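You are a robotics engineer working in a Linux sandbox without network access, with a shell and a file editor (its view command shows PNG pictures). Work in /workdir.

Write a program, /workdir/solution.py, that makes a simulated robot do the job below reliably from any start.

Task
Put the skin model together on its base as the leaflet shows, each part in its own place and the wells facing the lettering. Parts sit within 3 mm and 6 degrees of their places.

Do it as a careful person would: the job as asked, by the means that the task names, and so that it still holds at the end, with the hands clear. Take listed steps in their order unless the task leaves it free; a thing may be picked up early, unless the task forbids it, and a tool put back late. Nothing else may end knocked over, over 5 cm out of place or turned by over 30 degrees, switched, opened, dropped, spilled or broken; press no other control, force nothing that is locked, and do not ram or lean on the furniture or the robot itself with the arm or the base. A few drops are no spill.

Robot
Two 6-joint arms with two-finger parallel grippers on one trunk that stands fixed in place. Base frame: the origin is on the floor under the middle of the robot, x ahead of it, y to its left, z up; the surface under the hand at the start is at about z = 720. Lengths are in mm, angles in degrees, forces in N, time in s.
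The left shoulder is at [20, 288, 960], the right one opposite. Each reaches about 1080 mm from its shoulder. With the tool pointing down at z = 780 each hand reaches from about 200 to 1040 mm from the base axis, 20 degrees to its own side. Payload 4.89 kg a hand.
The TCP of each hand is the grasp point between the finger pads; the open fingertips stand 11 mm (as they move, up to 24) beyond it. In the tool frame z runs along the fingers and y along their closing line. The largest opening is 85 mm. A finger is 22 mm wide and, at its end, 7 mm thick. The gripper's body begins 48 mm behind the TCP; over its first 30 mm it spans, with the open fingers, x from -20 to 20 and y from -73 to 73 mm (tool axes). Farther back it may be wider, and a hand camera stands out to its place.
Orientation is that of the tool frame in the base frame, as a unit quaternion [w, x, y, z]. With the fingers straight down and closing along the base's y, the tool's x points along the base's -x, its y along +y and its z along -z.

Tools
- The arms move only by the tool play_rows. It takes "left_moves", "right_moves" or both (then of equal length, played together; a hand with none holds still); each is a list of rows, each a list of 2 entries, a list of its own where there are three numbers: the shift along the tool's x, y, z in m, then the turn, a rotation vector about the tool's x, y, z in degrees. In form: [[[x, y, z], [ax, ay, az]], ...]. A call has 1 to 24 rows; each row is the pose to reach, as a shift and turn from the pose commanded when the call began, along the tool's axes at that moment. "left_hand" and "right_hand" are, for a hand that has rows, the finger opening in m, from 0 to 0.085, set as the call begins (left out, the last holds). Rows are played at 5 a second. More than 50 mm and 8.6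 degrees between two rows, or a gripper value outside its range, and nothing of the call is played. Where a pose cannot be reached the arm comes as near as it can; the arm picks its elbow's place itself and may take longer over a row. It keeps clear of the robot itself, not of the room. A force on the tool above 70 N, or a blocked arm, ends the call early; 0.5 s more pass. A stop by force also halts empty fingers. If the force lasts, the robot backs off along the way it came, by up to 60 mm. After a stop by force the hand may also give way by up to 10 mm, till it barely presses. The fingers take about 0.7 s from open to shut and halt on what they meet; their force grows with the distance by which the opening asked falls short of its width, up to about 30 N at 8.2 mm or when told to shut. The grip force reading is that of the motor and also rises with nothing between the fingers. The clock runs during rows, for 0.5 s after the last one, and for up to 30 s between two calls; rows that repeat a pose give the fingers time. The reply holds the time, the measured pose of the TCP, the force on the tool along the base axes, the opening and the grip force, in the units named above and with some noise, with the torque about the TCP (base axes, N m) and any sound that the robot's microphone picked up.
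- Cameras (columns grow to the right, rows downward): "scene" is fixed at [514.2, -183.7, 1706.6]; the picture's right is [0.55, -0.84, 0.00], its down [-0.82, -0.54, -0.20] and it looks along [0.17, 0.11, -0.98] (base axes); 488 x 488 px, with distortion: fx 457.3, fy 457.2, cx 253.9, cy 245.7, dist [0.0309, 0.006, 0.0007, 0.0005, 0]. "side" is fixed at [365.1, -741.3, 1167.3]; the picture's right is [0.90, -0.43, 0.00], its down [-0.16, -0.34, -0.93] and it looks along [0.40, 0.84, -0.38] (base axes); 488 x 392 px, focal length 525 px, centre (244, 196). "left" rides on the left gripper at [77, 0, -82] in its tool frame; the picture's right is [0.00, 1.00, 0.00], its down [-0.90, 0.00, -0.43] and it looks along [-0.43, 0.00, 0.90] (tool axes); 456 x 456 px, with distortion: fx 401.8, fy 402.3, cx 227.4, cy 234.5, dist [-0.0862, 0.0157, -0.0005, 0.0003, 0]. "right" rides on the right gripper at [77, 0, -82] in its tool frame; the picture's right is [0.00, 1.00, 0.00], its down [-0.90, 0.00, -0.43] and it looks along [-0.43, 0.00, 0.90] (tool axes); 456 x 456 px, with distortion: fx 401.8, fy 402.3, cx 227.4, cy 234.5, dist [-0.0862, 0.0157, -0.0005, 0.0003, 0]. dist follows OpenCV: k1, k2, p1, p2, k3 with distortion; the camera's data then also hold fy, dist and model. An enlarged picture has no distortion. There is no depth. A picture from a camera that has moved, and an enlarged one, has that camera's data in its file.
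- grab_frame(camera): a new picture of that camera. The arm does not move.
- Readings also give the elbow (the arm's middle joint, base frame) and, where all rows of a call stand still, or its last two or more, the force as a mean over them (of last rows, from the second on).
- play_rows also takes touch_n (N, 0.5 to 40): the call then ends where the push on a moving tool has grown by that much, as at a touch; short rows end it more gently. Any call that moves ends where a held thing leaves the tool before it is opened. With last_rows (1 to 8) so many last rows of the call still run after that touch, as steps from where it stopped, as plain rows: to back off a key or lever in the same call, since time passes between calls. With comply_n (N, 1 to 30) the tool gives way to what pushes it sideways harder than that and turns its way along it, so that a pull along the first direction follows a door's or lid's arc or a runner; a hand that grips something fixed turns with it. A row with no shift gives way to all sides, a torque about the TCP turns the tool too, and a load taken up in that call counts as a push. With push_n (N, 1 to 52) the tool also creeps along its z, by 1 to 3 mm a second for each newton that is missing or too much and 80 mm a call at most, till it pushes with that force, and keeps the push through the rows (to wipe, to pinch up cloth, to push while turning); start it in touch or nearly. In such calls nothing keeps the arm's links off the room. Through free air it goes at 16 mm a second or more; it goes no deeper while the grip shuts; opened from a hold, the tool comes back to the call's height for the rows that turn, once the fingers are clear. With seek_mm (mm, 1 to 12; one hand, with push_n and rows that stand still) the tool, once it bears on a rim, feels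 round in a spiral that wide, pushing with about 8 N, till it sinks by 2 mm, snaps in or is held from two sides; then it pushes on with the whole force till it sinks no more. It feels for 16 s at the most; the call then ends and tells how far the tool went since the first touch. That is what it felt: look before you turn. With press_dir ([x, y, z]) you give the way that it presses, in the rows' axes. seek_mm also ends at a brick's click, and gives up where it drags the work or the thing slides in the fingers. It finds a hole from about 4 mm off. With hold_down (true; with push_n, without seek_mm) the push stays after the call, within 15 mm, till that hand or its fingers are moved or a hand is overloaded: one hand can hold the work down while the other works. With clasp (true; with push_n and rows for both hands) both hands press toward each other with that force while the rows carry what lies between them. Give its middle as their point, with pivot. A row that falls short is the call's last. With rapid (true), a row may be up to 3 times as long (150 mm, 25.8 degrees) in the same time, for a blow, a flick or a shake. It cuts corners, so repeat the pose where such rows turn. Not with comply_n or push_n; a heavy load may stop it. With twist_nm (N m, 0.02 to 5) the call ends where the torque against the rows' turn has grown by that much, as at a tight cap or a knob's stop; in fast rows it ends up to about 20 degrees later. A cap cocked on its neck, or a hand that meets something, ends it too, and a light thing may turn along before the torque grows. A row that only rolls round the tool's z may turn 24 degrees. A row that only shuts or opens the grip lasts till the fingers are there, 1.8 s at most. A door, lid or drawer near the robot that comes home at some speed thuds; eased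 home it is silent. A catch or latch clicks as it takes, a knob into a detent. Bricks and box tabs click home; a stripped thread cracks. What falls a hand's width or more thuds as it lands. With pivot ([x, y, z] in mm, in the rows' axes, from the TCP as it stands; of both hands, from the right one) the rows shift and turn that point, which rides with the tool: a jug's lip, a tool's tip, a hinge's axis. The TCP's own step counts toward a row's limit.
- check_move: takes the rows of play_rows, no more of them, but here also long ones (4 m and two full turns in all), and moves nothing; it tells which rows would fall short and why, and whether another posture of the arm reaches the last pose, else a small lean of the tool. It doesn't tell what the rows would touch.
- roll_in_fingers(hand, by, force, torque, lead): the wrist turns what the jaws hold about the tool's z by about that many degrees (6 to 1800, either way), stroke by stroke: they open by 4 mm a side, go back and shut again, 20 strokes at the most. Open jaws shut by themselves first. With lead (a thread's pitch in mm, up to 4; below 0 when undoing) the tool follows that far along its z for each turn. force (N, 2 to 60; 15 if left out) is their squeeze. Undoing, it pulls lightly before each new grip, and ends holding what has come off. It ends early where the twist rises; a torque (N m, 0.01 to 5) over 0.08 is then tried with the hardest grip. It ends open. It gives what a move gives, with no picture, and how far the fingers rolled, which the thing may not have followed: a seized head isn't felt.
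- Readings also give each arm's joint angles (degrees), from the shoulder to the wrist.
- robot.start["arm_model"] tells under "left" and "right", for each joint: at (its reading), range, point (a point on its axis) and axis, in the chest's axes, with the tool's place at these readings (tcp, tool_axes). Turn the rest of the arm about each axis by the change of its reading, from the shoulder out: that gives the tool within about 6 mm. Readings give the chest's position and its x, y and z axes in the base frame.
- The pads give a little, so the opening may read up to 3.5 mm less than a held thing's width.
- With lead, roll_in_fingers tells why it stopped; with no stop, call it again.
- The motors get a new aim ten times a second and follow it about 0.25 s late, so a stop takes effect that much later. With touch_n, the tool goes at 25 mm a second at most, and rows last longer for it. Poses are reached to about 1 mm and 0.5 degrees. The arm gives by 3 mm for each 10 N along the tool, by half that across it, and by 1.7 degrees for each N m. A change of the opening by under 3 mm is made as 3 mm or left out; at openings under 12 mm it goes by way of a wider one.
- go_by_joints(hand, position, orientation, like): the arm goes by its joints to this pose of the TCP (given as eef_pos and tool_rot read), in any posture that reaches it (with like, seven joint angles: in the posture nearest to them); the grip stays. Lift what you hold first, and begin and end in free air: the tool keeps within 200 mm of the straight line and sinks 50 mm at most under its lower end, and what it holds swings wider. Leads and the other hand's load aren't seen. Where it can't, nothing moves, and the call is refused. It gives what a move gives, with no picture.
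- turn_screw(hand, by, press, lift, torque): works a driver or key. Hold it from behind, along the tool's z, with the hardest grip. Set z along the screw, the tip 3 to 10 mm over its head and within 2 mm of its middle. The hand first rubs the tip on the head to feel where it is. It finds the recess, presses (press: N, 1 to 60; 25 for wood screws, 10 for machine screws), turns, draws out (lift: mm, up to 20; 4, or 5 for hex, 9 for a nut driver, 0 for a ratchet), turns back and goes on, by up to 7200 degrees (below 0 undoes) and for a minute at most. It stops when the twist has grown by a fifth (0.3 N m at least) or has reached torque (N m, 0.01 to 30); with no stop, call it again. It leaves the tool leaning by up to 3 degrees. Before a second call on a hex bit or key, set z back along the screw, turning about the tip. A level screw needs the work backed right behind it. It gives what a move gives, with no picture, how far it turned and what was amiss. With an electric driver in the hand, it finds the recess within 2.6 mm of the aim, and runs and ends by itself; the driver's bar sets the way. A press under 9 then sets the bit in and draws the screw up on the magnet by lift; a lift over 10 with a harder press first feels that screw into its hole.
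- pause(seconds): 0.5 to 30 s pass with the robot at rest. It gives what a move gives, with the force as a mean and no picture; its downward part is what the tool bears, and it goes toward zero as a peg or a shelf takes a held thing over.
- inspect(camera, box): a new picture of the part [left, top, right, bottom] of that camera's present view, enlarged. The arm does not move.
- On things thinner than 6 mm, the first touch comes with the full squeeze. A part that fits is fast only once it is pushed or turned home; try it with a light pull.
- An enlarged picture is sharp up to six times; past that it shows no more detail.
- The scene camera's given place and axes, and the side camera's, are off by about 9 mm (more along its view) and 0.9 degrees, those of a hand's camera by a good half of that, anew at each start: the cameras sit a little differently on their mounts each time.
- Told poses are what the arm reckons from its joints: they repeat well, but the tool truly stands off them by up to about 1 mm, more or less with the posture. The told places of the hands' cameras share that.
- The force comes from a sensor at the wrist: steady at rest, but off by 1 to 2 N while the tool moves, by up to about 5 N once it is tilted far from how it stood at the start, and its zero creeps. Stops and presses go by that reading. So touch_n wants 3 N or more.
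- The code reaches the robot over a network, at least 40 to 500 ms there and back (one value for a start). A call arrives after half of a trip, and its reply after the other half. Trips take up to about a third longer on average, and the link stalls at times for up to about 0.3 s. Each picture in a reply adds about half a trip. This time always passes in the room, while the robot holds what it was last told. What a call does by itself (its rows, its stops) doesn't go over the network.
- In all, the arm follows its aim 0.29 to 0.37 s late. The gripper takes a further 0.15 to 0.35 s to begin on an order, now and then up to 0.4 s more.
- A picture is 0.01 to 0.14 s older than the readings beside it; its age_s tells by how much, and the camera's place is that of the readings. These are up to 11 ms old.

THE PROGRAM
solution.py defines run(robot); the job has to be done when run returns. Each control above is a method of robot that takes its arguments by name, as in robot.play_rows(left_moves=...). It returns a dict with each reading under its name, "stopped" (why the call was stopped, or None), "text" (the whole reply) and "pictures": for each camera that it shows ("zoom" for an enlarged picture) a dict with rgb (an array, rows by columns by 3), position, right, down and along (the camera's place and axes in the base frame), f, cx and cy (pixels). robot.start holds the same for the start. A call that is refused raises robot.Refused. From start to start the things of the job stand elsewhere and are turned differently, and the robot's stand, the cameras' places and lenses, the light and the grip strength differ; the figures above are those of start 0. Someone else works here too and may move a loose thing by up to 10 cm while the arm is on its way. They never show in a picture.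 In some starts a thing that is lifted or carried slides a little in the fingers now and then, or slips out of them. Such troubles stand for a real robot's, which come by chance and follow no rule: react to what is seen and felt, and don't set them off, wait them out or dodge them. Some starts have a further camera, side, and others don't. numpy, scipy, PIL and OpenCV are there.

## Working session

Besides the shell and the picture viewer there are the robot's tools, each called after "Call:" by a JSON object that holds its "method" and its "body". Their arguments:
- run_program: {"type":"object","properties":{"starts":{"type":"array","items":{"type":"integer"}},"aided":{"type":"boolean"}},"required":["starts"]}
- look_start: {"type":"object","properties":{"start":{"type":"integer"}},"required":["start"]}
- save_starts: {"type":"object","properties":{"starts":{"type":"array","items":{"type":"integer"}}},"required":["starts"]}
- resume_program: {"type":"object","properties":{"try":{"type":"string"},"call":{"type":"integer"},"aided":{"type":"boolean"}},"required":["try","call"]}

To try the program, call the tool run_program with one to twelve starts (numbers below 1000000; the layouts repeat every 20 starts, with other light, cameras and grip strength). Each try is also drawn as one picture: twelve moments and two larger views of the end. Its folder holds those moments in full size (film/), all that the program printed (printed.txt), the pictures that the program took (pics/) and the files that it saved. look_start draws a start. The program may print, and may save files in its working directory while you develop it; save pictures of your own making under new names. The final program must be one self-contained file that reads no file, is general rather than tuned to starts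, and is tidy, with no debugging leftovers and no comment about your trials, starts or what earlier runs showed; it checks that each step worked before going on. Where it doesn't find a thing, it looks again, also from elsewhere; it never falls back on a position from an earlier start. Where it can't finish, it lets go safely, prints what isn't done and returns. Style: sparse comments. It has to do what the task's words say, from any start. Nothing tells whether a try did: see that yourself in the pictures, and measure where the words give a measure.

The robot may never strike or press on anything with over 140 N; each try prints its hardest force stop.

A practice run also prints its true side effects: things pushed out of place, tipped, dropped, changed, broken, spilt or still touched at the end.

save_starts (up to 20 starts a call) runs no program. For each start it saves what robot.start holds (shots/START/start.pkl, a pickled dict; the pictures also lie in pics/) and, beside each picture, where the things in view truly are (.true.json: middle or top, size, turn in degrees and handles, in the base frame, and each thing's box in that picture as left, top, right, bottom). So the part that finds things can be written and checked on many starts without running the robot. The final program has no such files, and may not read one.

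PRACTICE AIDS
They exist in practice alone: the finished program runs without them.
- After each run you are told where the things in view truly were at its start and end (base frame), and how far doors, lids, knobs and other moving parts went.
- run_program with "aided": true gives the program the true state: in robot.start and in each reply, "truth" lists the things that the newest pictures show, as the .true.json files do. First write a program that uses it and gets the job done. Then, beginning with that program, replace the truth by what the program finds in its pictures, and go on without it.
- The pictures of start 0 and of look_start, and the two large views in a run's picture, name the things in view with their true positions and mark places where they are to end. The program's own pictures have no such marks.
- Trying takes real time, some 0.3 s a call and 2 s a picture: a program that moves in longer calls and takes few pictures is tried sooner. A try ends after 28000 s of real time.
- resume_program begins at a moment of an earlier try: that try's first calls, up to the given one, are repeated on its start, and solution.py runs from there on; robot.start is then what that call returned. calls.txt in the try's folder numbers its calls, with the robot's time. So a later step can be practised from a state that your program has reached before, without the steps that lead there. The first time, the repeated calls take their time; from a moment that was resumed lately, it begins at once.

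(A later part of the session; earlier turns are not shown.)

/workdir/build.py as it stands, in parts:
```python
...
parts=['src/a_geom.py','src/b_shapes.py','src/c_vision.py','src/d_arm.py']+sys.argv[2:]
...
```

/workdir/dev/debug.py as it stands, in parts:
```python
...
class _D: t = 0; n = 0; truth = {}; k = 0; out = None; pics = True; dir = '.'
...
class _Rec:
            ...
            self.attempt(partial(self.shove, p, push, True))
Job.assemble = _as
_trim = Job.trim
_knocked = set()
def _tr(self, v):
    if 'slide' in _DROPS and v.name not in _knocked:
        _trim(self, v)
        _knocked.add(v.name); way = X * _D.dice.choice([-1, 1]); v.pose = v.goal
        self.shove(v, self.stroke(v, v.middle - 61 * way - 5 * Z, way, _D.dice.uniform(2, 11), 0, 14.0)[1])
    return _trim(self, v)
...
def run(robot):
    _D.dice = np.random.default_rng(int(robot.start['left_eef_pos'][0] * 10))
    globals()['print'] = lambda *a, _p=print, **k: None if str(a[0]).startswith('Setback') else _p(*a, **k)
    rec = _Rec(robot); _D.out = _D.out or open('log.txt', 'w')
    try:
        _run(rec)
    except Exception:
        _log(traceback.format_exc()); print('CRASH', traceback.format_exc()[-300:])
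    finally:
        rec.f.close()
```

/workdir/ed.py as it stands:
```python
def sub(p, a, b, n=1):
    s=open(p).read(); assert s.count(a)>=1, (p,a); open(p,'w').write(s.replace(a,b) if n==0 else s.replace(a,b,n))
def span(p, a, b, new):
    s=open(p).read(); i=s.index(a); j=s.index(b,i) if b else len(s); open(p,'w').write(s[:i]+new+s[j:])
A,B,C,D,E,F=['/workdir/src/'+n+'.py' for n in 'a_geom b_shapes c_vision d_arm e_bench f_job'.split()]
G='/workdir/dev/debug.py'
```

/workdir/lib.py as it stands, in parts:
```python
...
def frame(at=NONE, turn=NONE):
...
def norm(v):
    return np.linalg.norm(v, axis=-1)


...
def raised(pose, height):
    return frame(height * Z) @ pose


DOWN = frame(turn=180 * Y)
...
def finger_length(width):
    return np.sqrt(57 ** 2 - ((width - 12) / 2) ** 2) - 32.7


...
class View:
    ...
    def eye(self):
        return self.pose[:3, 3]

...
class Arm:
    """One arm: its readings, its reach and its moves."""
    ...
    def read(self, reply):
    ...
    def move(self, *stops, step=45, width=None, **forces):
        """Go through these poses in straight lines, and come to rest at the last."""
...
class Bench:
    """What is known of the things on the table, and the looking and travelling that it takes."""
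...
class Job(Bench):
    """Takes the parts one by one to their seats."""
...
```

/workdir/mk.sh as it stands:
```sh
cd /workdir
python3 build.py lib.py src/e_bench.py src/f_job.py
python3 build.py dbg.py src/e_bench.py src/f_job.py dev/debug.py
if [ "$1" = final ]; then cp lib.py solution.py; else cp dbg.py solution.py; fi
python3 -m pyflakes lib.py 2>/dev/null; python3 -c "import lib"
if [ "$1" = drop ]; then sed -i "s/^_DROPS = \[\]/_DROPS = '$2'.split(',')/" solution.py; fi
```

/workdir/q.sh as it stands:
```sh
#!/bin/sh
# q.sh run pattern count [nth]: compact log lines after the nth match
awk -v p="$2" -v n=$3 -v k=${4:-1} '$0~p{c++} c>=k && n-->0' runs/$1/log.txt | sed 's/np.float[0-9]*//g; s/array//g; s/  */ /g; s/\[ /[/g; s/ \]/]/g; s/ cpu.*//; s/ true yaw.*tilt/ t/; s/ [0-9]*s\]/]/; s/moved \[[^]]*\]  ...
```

```bash
cd /workdir && cp solution.py dev/dbg_037.py && python3 - <<'E'
import cv2,glob,numpy as np,json
R='runs/036_start7004/'
calls=[l.split() for l in open(R+'calls.txt')]
ins=[int(c[0]) for c in calls if c[3]=='inspect']
pics=sorted(f for f in glob.glob(R+'pics/*.png') if '000_' not in f)
print(len(ins),len(pics))
m=dict(zip(ins,pics))
sel=[153,159,165,170,176,183,192,198,210,222,236,249,264,289,338,343]
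ims=[]
for c in sel:
    im=cv2.resize(cv2.imread(m[c]),(300,300)); cv2.putText(im,str(c),(4,18),0,0.6,(0,255,0),2); ims.append(im)
cv2.imwrite('v/a.png',np.vstack([np.hstack(ims[i:i+4]) for i in range(0,16,4)]))
E
```

```text
203 203
```

View /workdir/v/a.png

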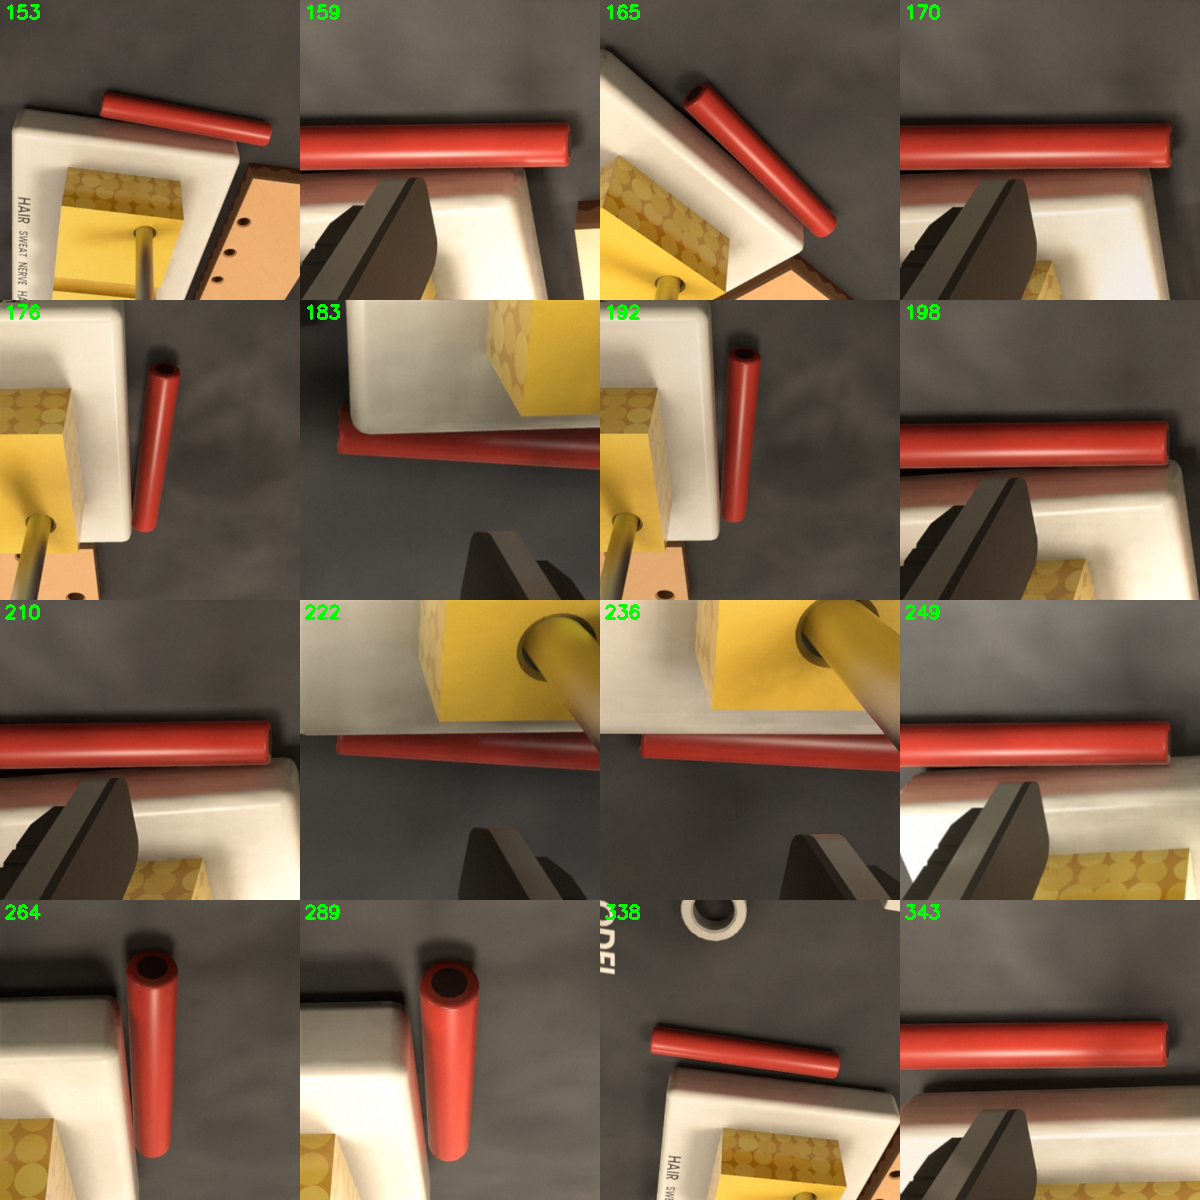

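Call:
{"method": "resume_program", "body": {"try": "036_start7004", "call": 142, "aided": true}}

```text
start 7004: the program ran to its end; ended at 350 s after 0 calls; force stops 0; side effects: none; picture: runs/038_start7004/film.png
truly, at the start (base frame, mm): fat layer middle [870.0, 170.0, 741.0], turned -90.0 degrees; dermis layer middle [870.0, -90.0, 746.0], turned -90.0 degrees; epidermis layer middle [801.0, 40.0, 734.0], turned -90.0 degrees; model artery middle [750.0, 240.0, 742.0], turned -90.0 degrees; model vein middle [750.0, -160.0, 742.0], turned -90.0 degrees; hair follicle middle [660.0, 265.0, 762.0], turned -90.0 degrees; sweat gland middle [692.0, -243.0, 743.0], turned 42.0 degrees; nerve ending middle [583.0, 248.0, 740.0], turned 86.0 degrees; hair follicle middle [660.0, -185.0, 762.0], turned -90.0 degrees; yellow toner plug middle [642.0, -284.0, 726.0], turned 90.0 degrees; purple toner plug middle [642.0, -327.0, 726.0], turned 90.0 degrees; red toner plug middle [642.0, -369.0, 726.0], turned 90.0 degrees; yellow toner plug middle [702.0, -306.0, 726.0], turned 90.0 degrees; purple toner plug middle [702.0, -348.0, 726.0], turned 90.0 degrees; orange toner plug middle [642.0, -412.0, 726.0], turned 90.0 degrees; red toner plug middle [702.0, -390.0, 726.0], turned 90.0 degrees
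truly, at the end (base frame, mm): fat layer middle [705.0, 40.0, 763.0], turned -90.0 degrees; dermis layer middle [870.0, -90.0, 746.0], turned -90.0 degrees; epidermis layer middle [801.0, 40.0, 734.0], turned -90.0 degrees; model artery middle [732.0, 143.0, 734.0], turned -93.0 degrees; model vein middle [750.0, -160.0, 742.0], turned -90.0 degrees; hair follicle middle [660.0, 265.0, 762.0], turned -90.0 degrees; sweat gland middle [692.0, -243.0, 743.0], turned 42.0 degrees; nerve ending middle [583.0, 248.0, 740.0], turned 86.0 degrees; hair follicle middle [660.0, -185.0, 762.0], turned -90.0 degrees; green toner plug middle [642.0, -497.0, 726.0], turned 90.0 degrees; blue toner plug middle [642.0, -454.0, 726.0], turned 90.0 degrees; orange toner plug middle [642.0, -412.0, 726.0], turned 90.0 degrees; red toner plug middle [642.0, -369.0, 726.0], turned 90.0 degrees; purple toner plug middle [642.0, -327.0, 726.0], turned 90.0 degrees; purple face towel middle [700.0, 476.0, 743.0], its own corners [[628.0, 554.0, 728.0], [622.0, 397.0, 739.0], [764.0, 405.0, 753.0], [716.0, 532.0, 763.0]], 29% lying open; white towel dish middle [700.0, 475.0, 740.0], turned -90.0 degrees
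CRASH ^^^
  File "solution.py", line 869, in __init__
    self.camera = Camera(robot, side, self)
                  ~~~~~~^^^^^^^^^^^^^^^^^^^
  File "solution.py", line 813, in __init__
    self.lens = View(robot.start["pictures"][name])
                     ~~~~~~~~~~~~~~~~~~~~~~~^^^^^^
KeyError: 'left'
```

```bash
cd /workdir && PYTHONPATH=. python3 - <<'E'
from ed import *
sub(G,'''    rec = _Rec(robot); _D.out''','''    for cam in ('left', 'right', 'scene'):
        if cam not in robot.start['pictures']: robot.start['pictures'][cam] = robot.grab_frame(camera=cam)['pictures'][cam]
    rec = _Rec(robot); _D.out''')
sub(G,'''Job.assemble = _as
''','''Job.assemble = _as
_missing = Job.missing
Job.missing = lambda self: [p for p in _missing(self) if 'short' not in _DROPS or p in self.parts[:3]]
''')
sub(G,'''def _tr(self, v):
''','''def _tr(self, v):
    if 'short' in _DROPS: return
''')
E
sh mk.sh drop short; sed -n 120,338p src/e_bench.py; sed -n '/^def vessel_shape/,/^def peg_shape/p' src/b_shapes.py
```

```text
            for arm in self.arms:
                self.park(arm)
            if camera.arm:
                self.go(camera.arm, camera.vantage(np.array([700, 100 * camera.arm.outward, TABLE]), 0, 0, 500))
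            self.seek(self.base, TABLE + BOARD_HEIGHT, self.look(camera), ROUGH)
            if self.base.pose is not None:
                return
        raise Setback("the base is not to be seen")

    def carry_along(self):
        """What is on the base goes with it."""
        for part in self.parts:
            if part.done:
                part.pose = part.goal

    def calibrate(self, arm):
        """Find how the camera sits on the hand from views all round the base. Returns the base's pose."""
        base, views = self.base, []
        for yaw, tilt, distance in ((0, 0, 330), (45, 20, 260), (90, 0, 215), (-45, 20, 260), (-90, 0, 215)):
            self.go(arm, arm.camera.vantage(carry(base.pose, 26 * Z), yaw * arm.outward, tilt, distance), OPEN)
            views.append(self.look(arm.camera, base.surroundings(20)))
            if len(views) == 1:
                settle(base, views, (15, 15, 10, 1, 1, 3), self.cover)
            slacks = [Slack(views, (8, 8, 8, 1, 1, 1)), Slack([base], (20, 20, 20, 1, 1, 3), frame(base.middle))]
            fit([base], views, slacks, (14, 10, 7, 4, 2.5, 1.5, 1, 0.8), self.cover)
            arm.camera.fix = inv(views[0].told) @ views[0].pose
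        if min(likeness(base, [view], self.cover(base)) for view in views) < 0.65:
            arm.camera.fix = np.eye(4)
            raise Setback(f"the views of the {arm.side} camera do not agree")
        arm.camera.balance(views, base)
        self.park(arm)
        return frame(base.pose[:3, 3], turn_of(base.pose) * Z)

    def prepare(self):
        """Bring the three cameras and both arms to agree on where the base is."""
        base, board = self.base, self.board
        base.pose = board.pose = None
        self.find_base()
        rough = base.pose
        poses = np.array([self.calibrate(arm) for arm in self.arms])
        agreed = frame(poses[:, :3, 3].mean(axis=0), turn_of(poses).mean(axis=0))
        for arm, pose in zip(self.arms, poses):
            arm.correct(agreed[:3, 3] - pose[:3, 3])
        base.pose = rough
        view = self.look(self.scene, base.surroundings(60))
        if settle(base, [view], ROUGH, self.cover) > 0.6:
            self.scene.fix = inv(view.told) @ frame(agreed[:3, 3] - base.pose[:3, 3]) @ view.pose
            self.scene.balance([view], base)
        base.pose = agreed
        board.pose = board.goal
        views = self.tiles(1)
        slacks = [Slack(views, (10, 10, 10, 1, 1, 1)), Slack([board], (2, 2, 0.1, 0.01, 0.01, 0.2), board.pose)]
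        fit([base, board], views, slacks, (10, 7, 5, 3, 2, 1.2), self.cover)
        self.scene.fix = inv(views[0].told) @ views[0].pose
        self.locate(views)
        self.find_dish()

    def find_dish(self):
        """Look on both sides of the board for the dish, which the hands have to keep clear of."""
        for arm in self.arms:
            if self.dish.pose is None:
                beside = carry(self.board.pose, (-60, 400 * arm.outward, 0))
                self.go(arm, arm.camera.vantage(beside, 0, 15, 420), OPEN)
                self.seek(self.dish, self.table, self.look(arm.camera), SLID)
                self.park(arm)

    def tiles(self, spread):
        """Scene pictures of the board and, with a spread over one, of more table round it."""
        places = spread * np.array(list(product((-150, 80), (-250, 0, 250), [0])))
        tile = spread * np.array([(-120, 120, -135, 135, 0, 30)])
        return [self.look(self.scene, corners(boxes(self.board.pose @ frame(at), tile))) for at in places]

    def doubt(self, part, near, poses):
        """What speaks against these poses before any picture is asked."""
        middles = carry(poses, part.shape.middle)
        doubt = (0.1 if part.lost else 0.2) * ramp(self.beyond_board(middles), 60, 220)
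        doubt += 0.15 * (carry(inv(self.board.pose), middles)[..., 0] > LEAFLET_FOOT - 8)
        if part.shape.kind != "vessel":
            doubt += 0.08 * (poses[..., 2, 2] < 0.7)
        if near is not None:
            doubt += 0.25 * ramp(norm((middles - near)[..., :2]), 100, 400)
        doubt += 0.3 * ramp(middles[..., 2], self.table, self.table - 10)
        for place in part.mistaken:
            doubt += 0.12 * (norm(middles - place) < 25)
        for thing in (self.dish, *self.parts):
            if thing is not part and thing.pose is not None and thing.shape.kind in ("dish", part.shape.kind):
                inside = np.abs(carry(inv(thing.pose), middles) - thing.shape.middle) < thing.shape.size / 2 + 3
                doubt += inside.all(axis=-1)
        return doubt

    def search(self, part, views, near):
        """Look for a part all over these pictures. Returns its likeness; its pose is None if it is not there."""
        shape, results, doubt = part.shape, [(0, None)], partial(self.doubt, part, near)

        def weigh(poses):
            for part.pose in poses:
                score = self.measure(part, views, [LEVEL, ASKEW] if part.lost else [LEVEL])
                if score > shape.least:
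                    hidden = 1 - exposure(part, views, self.cover(part)) / exposure(part, views, NO_BOXES)
                    results.append((score - doubt(part.pose) - 0.2 * hidden, part.pose))
            score, part.pose = best_of(results)
            return score

        known = [p.goal for p in self.parts if p.host is part.host and p.host.done and not p.done]
        known += [] if part.pose is None else [part.pose]
        best = weigh([*candidates(shape, views, self.floor, doubt, 6 + 4 * part.lost), *known])
        if part.pose is not None and shape.kind == "layer":
            best = weigh(part.flips())
        return best

    def locate(self, views):
        """Check on the loose parts, and search for those that are not where they were."""
        loose = [part for part in self.parts if not part.done and not part.lost]
        for part in loose:
            if part.pose is not None and self.measure(part, views, [STILL]) < part.shape.least + 0.1:
                part.pose = None
        for part in loose:
            if part.pose is None and self.search(part, views, part.last_seen) < part.shape.least:
                part.pose = None

    def outlooks(self, part):
        """Pictures of the table: from above, close to where the part last was, and then all over."""
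        views = self.tiles(1)
        self.follow_board(views)
        self.locate(views)
        yield views
        if part.last_seen is not None:
            below = part.last_seen * (X + Y) + (self.table + 20) * Z
            yield from self.tour(self.nearer_arm(below), [(below, yaw) for yaw in (0, -70)], 250)
        yield self.tiles(1.6)
        for arm in self.arms:
            stops = ((-60, 30, -45), (70, 80, -45), (40, 300, -45), (-170, 250, 0), (-330, 100, -90))
            yield from self.tour(arm, [(carry(self.board.pose, (x, y * arm.outward, 20)), yaw)
                                       for x, y, yaw in stops], 320)

    def tour(self, arm, stops, distance):
        for target, yaw in stops:
            tool = arm.camera.vantage(target, yaw * arm.outward, 10, distance)
            if self.free(arm, tool) and not arm.snagged(tool):
                self.go(arm, tool, OPEN)
                yield [self.look(arm.camera)]
        self.park(arm)

    def follow_board(self, views):
        """The board slides easily, and the base with it."""
        board = copy(self.board)
        score = settle(board, views, SLID, lambda thing: self.cover(self.board))
        shift, turn = board.off(self.board.pose)
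        if score > board.shape.least and (norm(shift) > 3 or turn > 0.7):
            self.board.pose, self.base.pose, self.base.lost = board.pose, board.pose @ inv(board.seat), True
        self.follow_base()

    def follow_base(self):
        if self.base.lost:
            self.seek(self.base, self.base.pose[2, 3], self.look(self.scene, self.base.surroundings(110)), SLID)
            self.carry_along()
            self.base.lost = False

    def find(self, part):
        """Look for a part till a find is convincing; after each mistake it has to be more so."""
        part.pose, part.lost, results = None, True, []
        for views in self.outlooks(part):
            results.append((self.search(part, views, part.last_seen), part.pose))
            score, part.pose = best_of(results)
            if score > part.shape.least + 0.06 * (1 + len(part.mistaken)):
                break
        if part.pose is None:
            raise Setback(f"the {part.name} is not to be seen")

    def best_vantage(self, arm, part, options, avoid=NO_BOXES, unlike=()):
        """Of these (yaw, tilt, distance), the free and reachable one that shows the part best."""
        points, cover = carry(part.pose, part.shape.edges[::5, :3]), self.cover(part)
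        ranked = []

        def bearing(eye):
            way = eye - part.middle
            return unit(way if part.shape.axis is None else np.cross(way, part.pose[:3, :3] @ part.shape.axis))

        for order, option in enumerate(options):
            tool = arm.camera.vantage(part.middle, *option)
            eye = arm.camera.aimed(tool).eye
            hidden = np.mean(first_hit(eye, points, cover, shrink=0.8) < 1)
            alike = sum(ramp(angle(bearing(eye), bearing(view.eye)), 45, 10) for view in unlike)
            ranked.append((hidden + alike + arm.snagged(tool) + 0.015 * order, order, tool))
        for _, _, tool in sorted(ranked):
            if self.free(arm, tool) and clearance(boxes(tool, hand_blocks(OPEN)), avoid) > 35:
                return tool
        return None

    def examine(self, part):
        """Measure a part where it lies, from two sides that both show it clearly."""
        arm = self.nearer_arm(part.middle)
        self.park(self.other(arm))
        near = 165 + 1.2 * part.shape.radius
        options = [(yaw * arm.outward, tilt, distance) for distance, tilt, yaw
                   in product((near, near + 70), (15, 0, 30), np.roll((-40, -80, 40, 80, 0), part.tries))]
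        tried, views = [], []
        while len(views) < 2:
            tool = self.best_vantage(arm, part, options, unlike=tried)
            if tool is None or len(tried) > 2 * len(views) + 1:
                part.mistaken.append(part.middle)
                raise Setback(f"the {part.name} is not where it was seen")
            self.go(arm, tool, OPEN)
            before, view = part.pose, self.look(arm.camera, part.surroundings(16))
            if self.measure(part, [*views, view], [LEVEL, ASKEW]) < GOOD:
                view = self.look(arm.camera, part.surroundings(70))
                self.search(part, [*views, view], carry(before, part.shape.middle))
            tried.append(view)
            if part.pose is not None and all(likeness(part, [v], self.cover(part)) > SURE for v in (*views, view)):
                views.append(view)
            else:
                part.pose = before
        if upside_down(part, views, self.cover(part)):
            part.pose = part.flips()[0]
        lowest = corners(boxes(part.level(), part.shape.blocks))[..., 2].min()
        gap = lowest - self.floor(part.middle[None])[0]
        if not part.tick_off() and abs(gap) < 3:
            part.pose = raised(part.pose, -gap)
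        part.last_seen = part.middle
def vessel_shape(colour):
    shape = Shape("vessel", (12, 84, 12), 3)
    shape.axis = Y
    shape.tube((0, -41, 6), (0, 41, 6), 6)
    shape.tube_paint(colour, (0, -40, 6), (0, 40, 6), 6)
    for end in (1, -1):
        shape.ring((0, 41.6 * end, 6), 5.8, end * Y, rim=True, weight=1.5)
        shape.stripe(colour, (0, 50 * end, 6), (0, 59 * end, 6), weight=-2)
    shape.anchors = [(colour, 6, [(0, y, 6) for y in range(-32, 33, 16)])]
    shape.bar_grips([Z], [10], [8], (0, 20, -20, 42, -42), range(-30, 31, 10))
    return shape


def peg_shape(height, colour, stem_colour, profile, collar):
```

Call:
{"method": "resume_program", "body": {"try": "036_start7004", "call": 142, "aided": true}}

```text
start 7004: the program ran to its end; ended at 532 s after 84 calls; force stops 0; side effects: none; picture: runs/039_start7004/film.png
truly, at the start (base frame, mm): fat layer middle [870.0, 170.0, 741.0], turned -90.0 degrees; dermis layer middle [870.0, -90.0, 746.0], turned -90.0 degrees; epidermis layer middle [801.0, 40.0, 734.0], turned -90.0 degrees; model artery middle [750.0, 240.0, 742.0], turned -90.0 degrees; model vein middle [750.0, -160.0, 742.0], turned -90.0 degrees; hair follicle middle [660.0, 265.0, 762.0], turned -90.0 degrees; sweat gland middle [692.0, -243.0, 743.0], turned 42.0 degrees; nerve ending middle [583.0, 248.0, 740.0], turned 86.0 degrees; hair follicle middle [660.0, -185.0, 762.0], turned -90.0 degrees; yellow toner plug middle [642.0, -284.0, 726.0], turned 90.0 degrees; purple toner plug middle [642.0, -327.0, 726.0], turned 90.0 degrees; red toner plug middle [642.0, -369.0, 726.0], turned 90.0 degrees; yellow toner plug middle [702.0, -306.0, 726.0], turned 90.0 degrees; purple toner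 plug middle [702.0, -348.0, 726.0], turned 90.0 degrees; orange toner plug middle [642.0, -412.0, 726.0], turned 90.0 degrees; red toner plug middle [702.0, -390.0, 726.0], turned 90.0 degrees
truly, at the end (base frame, mm): fat layer middle [705.0, 40.0, 763.0], turned -90.0 degrees; dermis layer middle [870.0, -90.0, 746.0], turned -90.0 degrees; epidermis layer middle [801.0, 40.0, 734.0], turned -90.0 degrees; model artery middle [732.0, 143.0, 734.0], turned -93.0 degrees; model vein middle [750.0, -160.0, 742.0], turned -90.0 degrees; hair follicle middle [660.0, 265.0, 762.0], turned -90.0 degrees; sweat gland middle [692.0, -243.0, 743.0], turned 42.0 degrees; nerve ending middle [583.0, 248.0, 740.0], turned 86.0 degrees; hair follicle middle [660.0, -185.0, 762.0], turned -90.0 degrees; green toner plug middle [642.0, -497.0, 726.0], turned 90.0 degrees; blue toner plug middle [642.0, -454.0, 726.0], turned 90.0 degrees; orange toner plug middle [642.0, -412.0, 726.0], turned 90.0 degrees; red toner plug middle [642.0, -369.0, 726.0], turned 90.0 degrees; purple toner plug middle [642.0, -327.0, 726.0], turned 90.0 degrees; purple face towel middle [700.0, 476.0, 743.0], its own corners [[628.0, 554.0, 728.0], [622.0, 397.0, 739.0], [764.0, 405.0, 753.0], [716.0, 532.0, 763.0]], 29% lying open; white towel dish middle [700.0, 475.0, 740.0], turned -90.0 degrees
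Not in place: fat layer, artery, vein.
```

```bash
cd /workdir && ./q.sh 039_start7004 "calibrate" 70 | head -70; grep SETBACK runs/039_start7004/log.txt | sed 's/^\[[^]]*\]//' | uniq -c
```

```text
[3] calibrate base 0.87 at [701 41.3 742.1] z [0 0.2] 
[13] calibrate [704.9 40.4 728.8] [0 0 0.3] fix [-2.1 1.9 3.6]
[15] calibrate base 0.85 at [709.6 42.4 737.6] z [-0.2 -0.2] 
[26] SETBACK the views of the right camera do not agree
[28] seek base 0.87 at [717.9 49.2 745.8] z [-0 0] 
[28] seek base 0.89 at [717.6 48.8 746.7] z [0.1 -0.5] 
[28] seek base 0.83 at [717.8 49.2 745.9] z [-0.4 0.2] 
[30] calibrate base 0.88 at [704.8 40.6 739.9] z [-0.1 0] 
[40] calibrate [704.8 40.4 729.4] [0 -0 -0.1] fix [-1.2 2.1 3.3]
[42] calibrate base 0.84 at [709.6 42.3 738] z [-0.2 -0.2] 
[53] SETBACK the views of the right camera do not agree
[55] seek base 0.87 at [717.9 49.2 745.8] z [-0 0] 
[55] seek base 0.88 at [717.9 49.1 745.9] z [-0.1 -0.1] 
[55] seek base 0.83 at [717.8 49.2 745.9] z [-0.4 0.2] 
[57] calibrate base 0.88 at [704.7 40.2 740.1] z [-0.1 0.1] 
[67] calibrate [704.8 40.5 729.2] [0 0 0.3] fix [-2.3 2.2 3.3]
[69] calibrate base 0.85 at [709.6 42.6 737.7] z [-0.1 -0.2] 
[80] SETBACK the views of the right camera do not agree
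      3  SETBACK the views of the right camera do not agree
```

```bash
cd /workdir && PYTHONPATH=. python3 - <<'E'
from ed import *
sub(G,'''_missing = Job.missing
''','''_cover = Bench.cover
def _cv(self, but=None):
    if 'onfat' in _DROPS and self.base.pose is not None and (self.dish.pose is None): self.parts[0].pose, self.parts[0].done = self.parts[0].goal, True
    return _cover(self, but)
Bench.cover = _cv
_missing = Job.missing
''')
sub(G,"self.parts[:3]","self.parts[:2]")
E
sh mk.sh drop short,onfat; sed -n '/def grip(self/,/^def base_shape/p' src/b_shapes.py
```

```text
    def grip(self, tip, closing, pointing, span, play, cost):
        for y in (closing, -closing):
            pose = from_axes(tip - finger_length(span) * pointing, np.cross(y, pointing), y, pointing)
            if clearance(boxes(pose, palm_blocks(span)), boxes(np.eye(4), self.blocks)) > 4:
                self.grips.append(Grip(pose, span, span + play, cost))

    def bar_grips(self, faces, depths, plays, shifts, leans):
        """Grips across a long thing, from above these faces."""
        for face, depth, play, shift, lean in product(faces, depths, plays, shifts, np.radians(leans)):
            sin, cos, closing = np.sin(lean), np.cos(lean), np.cross(Y, face)
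            tip = self.middle + shift * Y + (abs(self.size @ face) / 2 - depth + 11 * abs(sin)) * face
            cost = 2.5 * depths.index(depth) + 0.3 * (play < plays[0]) + (shift / 20) ** 2
            self.grip(tip, closing, sin * Y - cos * face, abs(self.size @ closing), play, cost)

    def equals(self, pose):
        """All poses in which the thing looks and fits the same."""
        if self.axis is None:
            return pose[None]
        level = np.cross(pose[2, :3], self.axis)
        spin = np.degrees(np.arctan2(level @ np.cross(self.axis, X), level @ X))
        if norm(level) < 0.1:
            spin = -np.degrees(np.arctan2(pose[1, 0], pose[0, 0]))
        spins = frame(turn=np.outer(spin + np.arange(0, 360, 15), self.axis))
        if self.kind == "vessel":
            spins = np.concatenate([spins, spins @ frame(turn=180 * Z)])
        return pose @ frame(self.middle) @ spins @ frame(-self.middle)

    def rests(self):
        """The ways it can lie on a level surface, the most handy first, with its middle above the origin."""
        turns = (NONE, 90 * X, -90 * X, 180 * Y, 90 * Y, -90 * Y)[:{"layer": 6, "peg": 2}.get(self.kind, 1)]
        turned = [frame(turn=turn) @ frame(-self.middle) for turn in turns]
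        return [raised(pose, abs(pose[2, :3] @ self.size) / 2) for pose in turned]


def board_shape():
    shape = Shape("board", (310, 500, BOARD_HEIGHT), 12)
    shape.outline(rounding=1.5)
    shape.blocks += [(-105 - deep, -105 + deep, y - wide, y + wide, 8, 17)
                     for y in (-225, -175, 175, 225) for deep, wide in ((11, 5), (8.7, 8.7), (5, 11))]
    shape.blocks += [(x - 4, x + 4, y - 12, y + 12, 8, 22) for x in (-45, 15) for y in (-200, 200)]
    for y in (-240, -115, 115, 240):
        shape.stripe("dark", (-145, y, 8), (30, y, 8))
    return shape


def base_shape():
```

Call:
{"method": "resume_program", "body": {"try": "036_start7004", "call": 142, "aided": true}}

```text
start 7004: the program ran to its end; ended at 663 s after 118 calls; force stops 0; side effects: none; picture: runs/040_start7004/film.png
truly, at the start (base frame, mm): fat layer middle [870.0, 170.0, 741.0], turned -90.0 degrees; dermis layer middle [870.0, -90.0, 746.0], turned -90.0 degrees; epidermis layer middle [801.0, 40.0, 734.0], turned -90.0 degrees; model artery middle [750.0, 240.0, 742.0], turned -90.0 degrees; model vein middle [750.0, -160.0, 742.0], turned -90.0 degrees; hair follicle middle [660.0, 265.0, 762.0], turned -90.0 degrees; sweat gland middle [692.0, -243.0, 743.0], turned 42.0 degrees; nerve ending middle [583.0, 248.0, 740.0], turned 86.0 degrees; hair follicle middle [660.0, -185.0, 762.0], turned -90.0 degrees; yellow toner plug middle [642.0, -284.0, 726.0], turned 90.0 degrees; purple toner plug middle [642.0, -327.0, 726.0], turned 90.0 degrees; red toner plug middle [642.0, -369.0, 726.0], turned 90.0 degrees; yellow toner plug middle [702.0, -306.0, 726.0], turned 90.0 degrees; purple toner plug middle [702.0, -348.0, 726.0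], turned 90.0 degrees; orange toner plug middle [642.0, -412.0, 726.0], turned 90.0 degrees; red toner plug middle [702.0, -390.0, 726.0], turned 90.0 degrees
truly, at the end (base frame, mm): fat layer middle [705.0, 40.0, 763.0], turned -90.0 degrees; dermis layer middle [870.0, -90.0, 746.0], turned -90.0 degrees; epidermis layer middle [801.0, 40.0, 734.0], turned -90.0 degrees; model artery middle [706.0, 57.0, 776.0], turned -90.0 degrees; model vein middle [750.0, -160.0, 742.0], turned -90.0 degrees; hair follicle middle [660.0, 265.0, 762.0], turned -90.0 degrees; sweat gland middle [692.0, -243.0, 743.0], turned 42.0 degrees; nerve ending middle [583.0, 248.0, 740.0], turned 86.0 degrees; hair follicle middle [660.0, -185.0, 762.0], turned -90.0 degrees; green toner plug middle [642.0, -497.0, 726.0], turned 90.0 degrees; blue toner plug middle [642.0, -454.0, 726.0], turned 90.0 degrees; orange toner plug middle [642.0, -412.0, 726.0], turned 90.0 degrees; red toner plug middle [642.0, -369.0, 726.0], turned 90.0 degrees; purple toner plug middle [642.0, -327.0, 726.0], turned 90.0 degrees; purple face towel middle [700.0, 476.0, 743.0], its own corners [[628.0, 554.0, 728.0], [622.0, 397.0, 739.0], [764.0, 405.0, 753.0], [716.0, 532.0, 763.0]], 29% lying open; white towel dish middle [700.0, 475.0, 740.0], turned -90.0 degrees
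The skin model is put together.
```

```bash
cd /workdir && ./q.sh 040_start7004 "examine artery" 60 | grep -v " model "; sed -n '/^def base_shape/,/^def dish_shape/p' src/b_shapes.py | head -30
```

```text
[40] examine artery 0.97 at [732.5 142.7 733.4] z [-0.9 0.7] err [0.5 -0.3 -0.6] t 60
[43] examine artery 0.97 at [731.4 142.7 734.7] z [-0.1 0.6] err [-0.6 -0.3 0.7] t 60
[43] plan_to_seat artery none
[43] plan_to_spot artery none
[43] plan_to_shove artery ('left', ([792.8, 149.4, 756.2]), ([661 , 156.5, 758.2]), (([-0, 0, 0]), (-93.10891106172846)))
[46] recheck artery 0.82 at [732.5 146.1 735.3] z [-0.2 0.7] err [0.5 3.1 1.3] t 60
[47] play left [793.2, 149.7, 785.9] F [-0.1, -0.2, 0.8] w 0.0 
[48] play left [792.4, 149.2, 755.4] F [-0.7, -0.1, 0.6] w 0.0 
[49] play left [778.7, 150.0, 756.1] F [-0.3, -0.3, 0.8] w 0.0 TOUCH5
[50] advance artery done=False
[52] examine artery 0.97 at [725.8 144.1 733.9] z [-0.6 1.3] err [0.8 0.1 -0.1] t 67
[55] examine artery 0.98 at [725.4 144.2 734.3] z [0.1 1.2] err [0.4 0.2 0.3] t 67
[55] plan_to_seat artery none
[55] plan_to_spot artery none
[55] plan_to_shove artery ('left', ([787 , 148.6, 756.2]), ([655.6, 160.6, 758.2]), (([-0, 0, 0]), (-95.22329311762587)))
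[58] recheck artery 0.90 at [724.9 141.8 735.2] z [0.2 1.3] err [-0.1 -2.2 1.2] t 67
[59] play left [787.0, 148.5, 785.3] F [-1.1, -0.1, 0.6] w 0.0 
[60] play left [787.3, 148.3, 755.8] F [-0.4, -0.6, 0.8] w 0.0 
[61] play left [765.7, 150.7, 756.4] F [-0.9, -0.2, 0.6] w 0.0 TOUCH6
[62] advance artery done=False
[64] examine artery 0.97 at [711.6 145.8 734.7] z [-0.3 0.9] err [-0.4 -0.2 0.7] t 67
[67] examine artery 0.95 at [711.6 145.8 734.6] z [0 0.9] err [-0.4 -0.2 0.6] t 67
[67] plan_to_seat artery none
[67] plan_to_spot artery none
[67] plan_to_shove artery ('left', ([773.4, 148.5, 756.2]), ([642.3, 164.1, 758.2]), (([-0, 0, 0]), (-96.78520925559052)))
[70] recheck artery 0.80 at [711.7 145.8 735.3] z [0 0.9] err [-0.3 -0.2 1.3] t 67
[70] recheck artery 0.80 at [711.7 145.8 735.3] z [-0 0.9] err [-0.3 -0.2 1.3] t 67
[71] play left [773.0, 148.5, 785.2] F [-0.4, -0.8, 0.9] w 0.0 
[72] play left [773.4, 148.4, 755.8] F [0.1, -0.4, 1.2] w 0.0 
[73] play left [758.8, 150.2, 755.9] F [-0.7, -0.3, 1.2] w 0.0 TOUCH5
[74] advance artery done=False
[76] examine artery 0.89 at [705.8 145.3 734] z [1.1 2.2] err [-0.2 -0.7 0] t 67
[79] examine artery 0.95 at [705.2 146 734.8] z [0.3 2.3] err [-0.8 0 0.8] t 67
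[79] plan_to_seat artery none
[79] plan_to_spot artery none
[79] plan_to_shove artery ('left', ([766.9, 148.8, 756.2]), ([635.9, 164.4, 758.2]), (([-0, 0, 0]), (-96.78104652830348)))
[82] recheck artery 0.75 at [706 145.9 735.2] z [0.3 2.3] err [-0 -0.1 1.2] t 67
[82] recheck artery 0.84 at [706 145.3 735.3] z [0.3 2.3] err [-0 -0.7 1.3] t 67
[83] play left [767.1, 148.8, 785.6] F [-0.3, -0.2, 0.9] w 0.0 
[84] play left [766.7, 149.2, 755.6] F [-0.5, -0.3, 1.0] w 0.0 
[85] play left [669.5, 160.5, 757.3] F [0.4, -0.7, 0.5] w 0.0 
[86] play left [635.8, 165.5, 757.4] F [0.1, -0.6, 0.2] w 0.0 
[87] advance artery done=False
[89] examine artery 0.92 at [583.7 156.2 737.5] z [-2.6 3.5] err [-3.3 3.2 6.5] t 68
[91] examine artery 0.96 at [587 152.7 731.7] z [-7.5 2.6] err [-0 -0.3 0.7] t 68
[91] plan_to_seat artery 1.7 left grip [0 -4.2 27.8] open 20.0 pick [-0 2.6] 1 place [-0 10] 0 at [705.1 56.2 777.5]
[94] recheck artery 0.93 at [586.6 152.6 732.6] z [-7.4 -0.1] err [-0.4 -0.4 1.6] t 68
[97] play left [587.6, 152.8, 754.2] F [-0.2, -0.7, 0.7] w 19.9 
[98] play left [587.6, 152.8, 754.3] F [-0.5, -0.8, 1.0] w 11.5 
[105] check_load artery 0.92 at [704.5 56.2 809.8] z [0.1 -0.1] err [-0.5 0.2 1.8] t 68
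[107] play left [709.9, 56.9, 801.3] F [-1.2, -0.5, 1.2] w 11.5 TOUCH5
[113] confirm artery 0.84 at [705.8 56.5 776.8] z [-0.1 -0.1] err [-0.2 -0.5 0.8] t 67
[114] advance artery done=True (([0, 0, 0]), (4.339554836672678e-18))
def base_shape():
    shape = Shape("base", (110, 190, BASE_HEIGHT), 4)
    shape.outline(rounding=3.8, side_weight=0.3)
    for x, y in POSTS:
        shape.tube((x, y, BASE_HEIGHT + 4), (x, y, POST_TOP - 3), 4)
        shape.ring((x, y, POST_TOP), 2.1, Z, weight=0.5)
        shape.blocks.append((x - 4, x + 4, y - 4, y + 4, BASE_HEIGHT, POST_TOP))
    for x in (-32, 45):
        shape.stripe("pale", (x, -88, BASE_HEIGHT), (x, 88, BASE_HEIGHT))
    for a, b in (((-70, -95), (-70, 95)), ((-55, 110), (55, 110)), ((-55, -110), (55, -110))):
        shape.stripe("dark", (*a, 0), (*b, 0))
    return shape


def dish_shape():
```

```bash
cd /workdir && cat > solution.py <<'E'
def run(robot):
    s = robot.start
    print({k: s[k] for k in ("stopped", "left_eef_pos", "left_tool_rot", "left_wrist_force", "left_width")})
E
awk '{d=$2-p; p=$2; if ($1>=150 && $1<=352) printf "%s%s%.1f ", $1, substr($4,1,1), d}' runs/036_start7004/calls.txt
```

```text
150p1.4 151i0.3 152p5.8 153i0.4 154p5.3 155p2.0 156i0.4 157p10.3 158p3.8 159i0.4 160p2.8 161p2.6 162p1.9 163p1.9 164p3.2 165i0.4 166p4.3 167i0.4 168p11.8 169p3.7 170i0.4 171p2.9 172p2.4 173p1.9 174p1.8 175p4.2 176i0.4 177p4.1 178p1.4 179i0.4 180p15.3 181p4.9 182p4.7 183i0.4 184p2.9 185p2.6 186p1.7 187p1.8 188p5.1 189p1.2 190p3.5 191p2.3 192i0.4 193p4.1 194p1.4 195i0.4 196p11.0 197p3.4 198i0.4 199p2.9 200p2.4 201p1.9 202p1.8 203p4.2 204i0.5 205p4.1 206p1.4 207i0.4 208p10.1 209p3.4 210i0.4 211p2.5 212p2.6 213p1.9 214p1.8 215p2.2 216i0.4 217p4.3 218i0.4 219p14.4 220p4.9 221p5.0 222i0.4 223p2.5 224p2.4 225p1.7 226p1.9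 227p5.0 228p1.2 229p3.5 230p2.3 231i0.4 232p4.2 233i0.4 234p11.5 235p3.7 236i0.4 237p2.5 238p2.4 239p2.3 240p1.8 241p3.8 242i0.4 243p4.1 244p1.4 245i0.4 246p8.3 247p4.9 248p5.0 249i0.4 250p3.0 251p2.4 252p1.8 253p1.8 254p5.2 255p1.2 256p3.4 257p2.4 258i0.4 259p4.0 260p1.4 261i0.5 262p5.3 263p3.6 264i0.4 265p1.8 266p1.4 267p2.2 268p1.6 269p2.2 270p4.0 271i0.5 272i0.6 273i0.6 274i0.7 275i0.6 276i0.6 277p11.7 278p1.4 279i0.5 280p5.6 281p1.4 282i0.4 283i1.1 284p5.7 285p2.2 286i0.4 287p5.0 288p3.5 289i0.4 290p2.8 291p1.4 292p2.2 293p2.4 294p2.2 295p4.1 296i0.5 297i0.6 298i0.6 299i0.7 300i0.6 301i0.7 302p15.4 303p1.4 304i0.4 305p5.6 306i0.4 307p5.7 308i0.4 309i0.7 310i0.6 311i0.6 312i0.7 313i0.6 314p11.0 315i0.4 316p4.4 317i0.4 318p5.0 319i0.4 320p4.4 321i0.4 322p6.6 323i0.4 324p4.3 325p3.9 326i0.4 327p4.5 328i0.5 329p3.9 330i0.4 331p4.9 332i0.4 333p6.4 334i0.4 335p4.5 336p3.8 337p2.4 338i0.4 339p5.5 340i0.4 341p9.2 342p3.4 343i0.5 344p2.7 345p2.4 346p3.1 347p1.8 348p3.3 349i0.4 350p4.0 351p1.4 352i0.4 
```

Call:
{"method": "resume_program", "body": {"try": "036_start7004", "call": 268}}

```text
start 7004: the program ran to its end; ended at 712 s after 0 calls; force stops 1, the hardest at 70 N; side effects: skin artery is still touched; picture: runs/041_start7004/film.png
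truly, at the start (base frame, mm): fat layer middle [870.0, 170.0, 741.0], turned -90.0 degrees; dermis layer middle [870.0, -90.0, 746.0], turned -90.0 degrees; epidermis layer middle [801.0, 40.0, 734.0], turned -90.0 degrees; model artery middle [750.0, 240.0, 742.0], turned -90.0 degrees; model vein middle [750.0, -160.0, 742.0], turned -90.0 degrees; hair follicle middle [660.0, 265.0, 762.0], turned -90.0 degrees; sweat gland middle [692.0, -243.0, 743.0], turned 42.0 degrees; nerve ending middle [583.0, 248.0, 740.0], turned 86.0 degrees; hair follicle middle [660.0, -185.0, 762.0], turned -90.0 degrees; yellow toner plug middle [642.0, -284.0, 726.0], turned 90.0 degrees; purple toner plug middle [642.0, -327.0, 726.0], turned 90.0 degrees; red toner plug middle [642.0, -369.0, 726.0], turned 90.0 degrees; yellow toner plug middle [702.0, -306.0, 726.0], turned 90.0 degrees; purple toner plug middle [702.0, -348.0, 726.0], turned 90.0 degrees; orange toner plug middle [642.0, -412.0, 726.0], turned 90.0 degrees; red toner plug middle [702.0, -390.0, 726.0], turned 90.0 degrees
truly, at the end (base frame, mm): fat layer middle [705.0, 40.0, 763.0], turned -90.0 degrees; dermis layer middle [870.0, -90.0, 746.0], turned -90.0 degrees; epidermis layer middle [801.0, 40.0, 734.0], turned -90.0 degrees; model artery middle [682.0, 142.0, 734.0], turned -91.0 degrees; model vein middle [750.0, -160.0, 742.0], turned -90.0 degrees; hair follicle middle [660.0, 265.0, 762.0], turned -90.0 degrees; sweat gland middle [692.0, -243.0, 743.0], turned 42.0 degrees; nerve ending middle [583.0, 248.0, 740.0], turned 86.0 degrees; hair follicle middle [660.0, -185.0, 762.0], turned -90.0 degrees; skin model base middle [705.0, 40.0, 776.0], turned -90.0 degrees; parts board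 middle [765.0, 40.0, 731.0], turned -90.0 degrees; green toner plug middle [642.0, -497.0, 726.0], turned 90.0 degrees; blue toner plug middle [642.0, -454.0, 726.0], turned 90.0 degrees; orange toner plug middle [642.0, -412.0, 726.0], turned 90.0 degrees; red toner plug middle [642.0, -369.0, 726.0], turned 90.0 degrees; white towel dish middle [700.0, 475.0, 740.0], turned -90.0 degrees
{'stopped': 'stopped in row 2 (left hand): the force on the tool passed its limit at 70 N (the readings are from after the stop); the commanded pose is now the measured one', 'left_eef_pos': [628.9, 143.8, 760.4], 'left_tool_rot': [0.181, 0.02, 0.983, -0.004], 'left_wrist_force': [-2.7, -0.6, 5.5], 'left_width': 0.0}
```

```bash
cd /workdir && sh mk.sh final && python3 - <<'E'
s=open('solution.py').read()
s=s[:s.index('def run(robot):')]+'''def run(robot):
    np.set_printoptions(precision=1, suppress=True)
    arm = Arm.__new__(Arm); arm.robot = robot; arm.side = 'left'; arm.offset = np.eye(4); arm.load = None
    arm.read(robot.pause(seconds=0.5)); arm.aim = arm.tool
    def art():
        r = robot.inspect(camera='left', box=[0, 0, 450, 450])
        t = [t for t in r['truth'] if t['name'] == 'model artery'][0]
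        return np.array(t['centre'], float), t['yaw']
    c, yaw = np.array([732, 143, 734.]), -93
    R = frame(turn=-93 * Z) @ DOWN
    arm.move(frame((600, 300, 950)) @ R, frame((732, 150, 950)) @ R, width=0)
    for tipz, touch, sign in ((732, 4, -1), (732, 4, 1), (735, 4, -1), (735, 4, 1), (732, 4, -1), (732, 4, 1), (735, 4, -1), (735, 4, 1), (732, 7, -1), (732, 7, 1), (735, 4, -1), (735, 4, 1)):
        way = sign * np.array([np.cos(np.radians(yaw + 90)), np.sin(np.radians(yaw + 90)), 0])
        p = c - 61 * way; p[1] = max(p[1], 149); p[2] = tipz + finger_length(0)
        first = frame(p) @ R
        arm.move(raised(first, 60)); arm.move(first, step=5, touch_n=4)
        last = frame(40 * sign * X + 0.6 * Z) @ first
        ok = arm.move(last, step=5, touch_n=touch)
        went = norm(arm.tool[:3, 3] - p); f = arm.force
        arm.move(frame(-5 * way + 6 * Z) @ arm.aim, frame(-5 * way + 60 * Z) @ arm.aim, frame((c[0], 150, 830)) @ R)
        c, yaw = art()
        print(tipz, touch, sign, ok, round(went, 1), f, c, yaw)
'''
open('solution.py','w').write(s)
E
```

```text
(no output)
```

Call:
{"method": "resume_program", "body": {"try": "036_start7004", "call": 142, "aided": true}}

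```text
start 7004: the program ran to its end; ended at 483 s after 62 calls; force stops 0; side effects: none; picture: runs/042_start7004/film.png
truly, at the start (base frame, mm): fat layer middle [870.0, 170.0, 741.0], turned -90.0 degrees; dermis layer middle [870.0, -90.0, 746.0], turned -90.0 degrees; epidermis layer middle [801.0, 40.0, 734.0], turned -90.0 degrees; model artery middle [750.0, 240.0, 742.0], turned -90.0 degrees; model vein middle [750.0, -160.0, 742.0], turned -90.0 degrees; hair follicle middle [660.0, 265.0, 762.0], turned -90.0 degrees; sweat gland middle [692.0, -243.0, 743.0], turned 42.0 degrees; nerve ending middle [583.0, 248.0, 740.0], turned 86.0 degrees; hair follicle middle [660.0, -185.0, 762.0], turned -90.0 degrees; yellow toner plug middle [642.0, -284.0, 726.0], turned 90.0 degrees; purple toner plug middle [642.0, -327.0, 726.0], turned 90.0 degrees; red toner plug middle [642.0, -369.0, 726.0], turned 90.0 degrees; yellow toner plug middle [702.0, -306.0, 726.0], turned 90.0 degrees; purple toner plug middle [702.0, -348.0, 726.0], turned 90.0 degrees; orange toner plug middle [642.0, -412.0, 726.0], turned 90.0 degrees; red toner plug middle [702.0, -390.0, 726.0], turned 90.0 degrees
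truly, at the end (base frame, mm): fat layer middle [705.0, 40.0, 763.0], turned -90.0 degrees; dermis layer middle [870.0, -90.0, 746.0], turned -90.0 degrees; epidermis layer middle [801.0, 40.0, 734.0], turned -90.0 degrees; model artery middle [691.0, 146.0, 734.0], turned -93.0 degrees; model vein middle [750.0, -160.0, 742.0], turned -90.0 degrees; hair follicle middle [660.0, 265.0, 762.0], turned -90.0 degrees; sweat gland middle [692.0, -243.0, 743.0], turned 42.0 degrees; nerve ending middle [583.0, 248.0, 740.0], turned 86.0 degrees; hair follicle middle [660.0, -185.0, 762.0], turned -90.0 degrees; skin model base middle [705.0, 40.0, 776.0], turned -90.0 degrees; parts board middle [765.0, 40.0, 731.0], turned -90.0 degrees; green toner plug middle [642.0, -497.0, 726.0], turned 90.0 degrees; blue toner plug middle [642.0, -454.0, 726.0], turned 90.0 degrees; orange toner plug middle [642.0, -412.0, 726.0], turned 90.0 degrees; red toner plug middle [642.0, -369.0, 726.0], turned 90.0 degrees; purple face towel middle [700.0, 476.0, 743.0], its own corners [[628.0, 554.0, 728.0], [622.0, 397.0, 739.0], [764.0, 405.0, 753.0], [716.0, 532.0, 763.0]], 29% lying open
732 4 -1 False 32.5 [-0.5 -0.5  0.5] [708. 143. 734.] -93.0
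732 4 1 False 10.7 [ 0.2 -0.3  1.5] [711. 144. 734.] -93.0
735 4 -1 True 40.0 [-0.7 -0.4  0.1] [684. 144. 734.] -93.0
735 4 1 True 40.3 [-1.1 -0.7 -0.1] [712. 144. 734.] -93.0
732 4 -1 False 31.7 [-1.1 -0.5  3.1] [688. 146. 734.] -96.0
732 4 1 False 9.3 [-0.5  0.8  3. ] [693. 146. 734.] -95.0
735 4 -1 True 40.0 [ 0.  -0.5 -0.2] [666. 147. 734.] -93.0
735 4 1 True 39.9 [-1.  -0.8  0.1] [693. 146. 734.] -93.0
732 7 -1 False 20.1 [-1.5  0.3  4.7] [683. 146. 734.] -93.0
732 7 1 False 13.7 [-0.3  0.4 -0.1] [690. 146. 734.] -93.0
735 4 -1 True 40.2 [ 0.2 -0.6  0.9] [663. 147. 734.] -93.0
735 4 1 True 40.0 [-0.5 -0.6  0.6] [691. 146. 734.] -93.0
```

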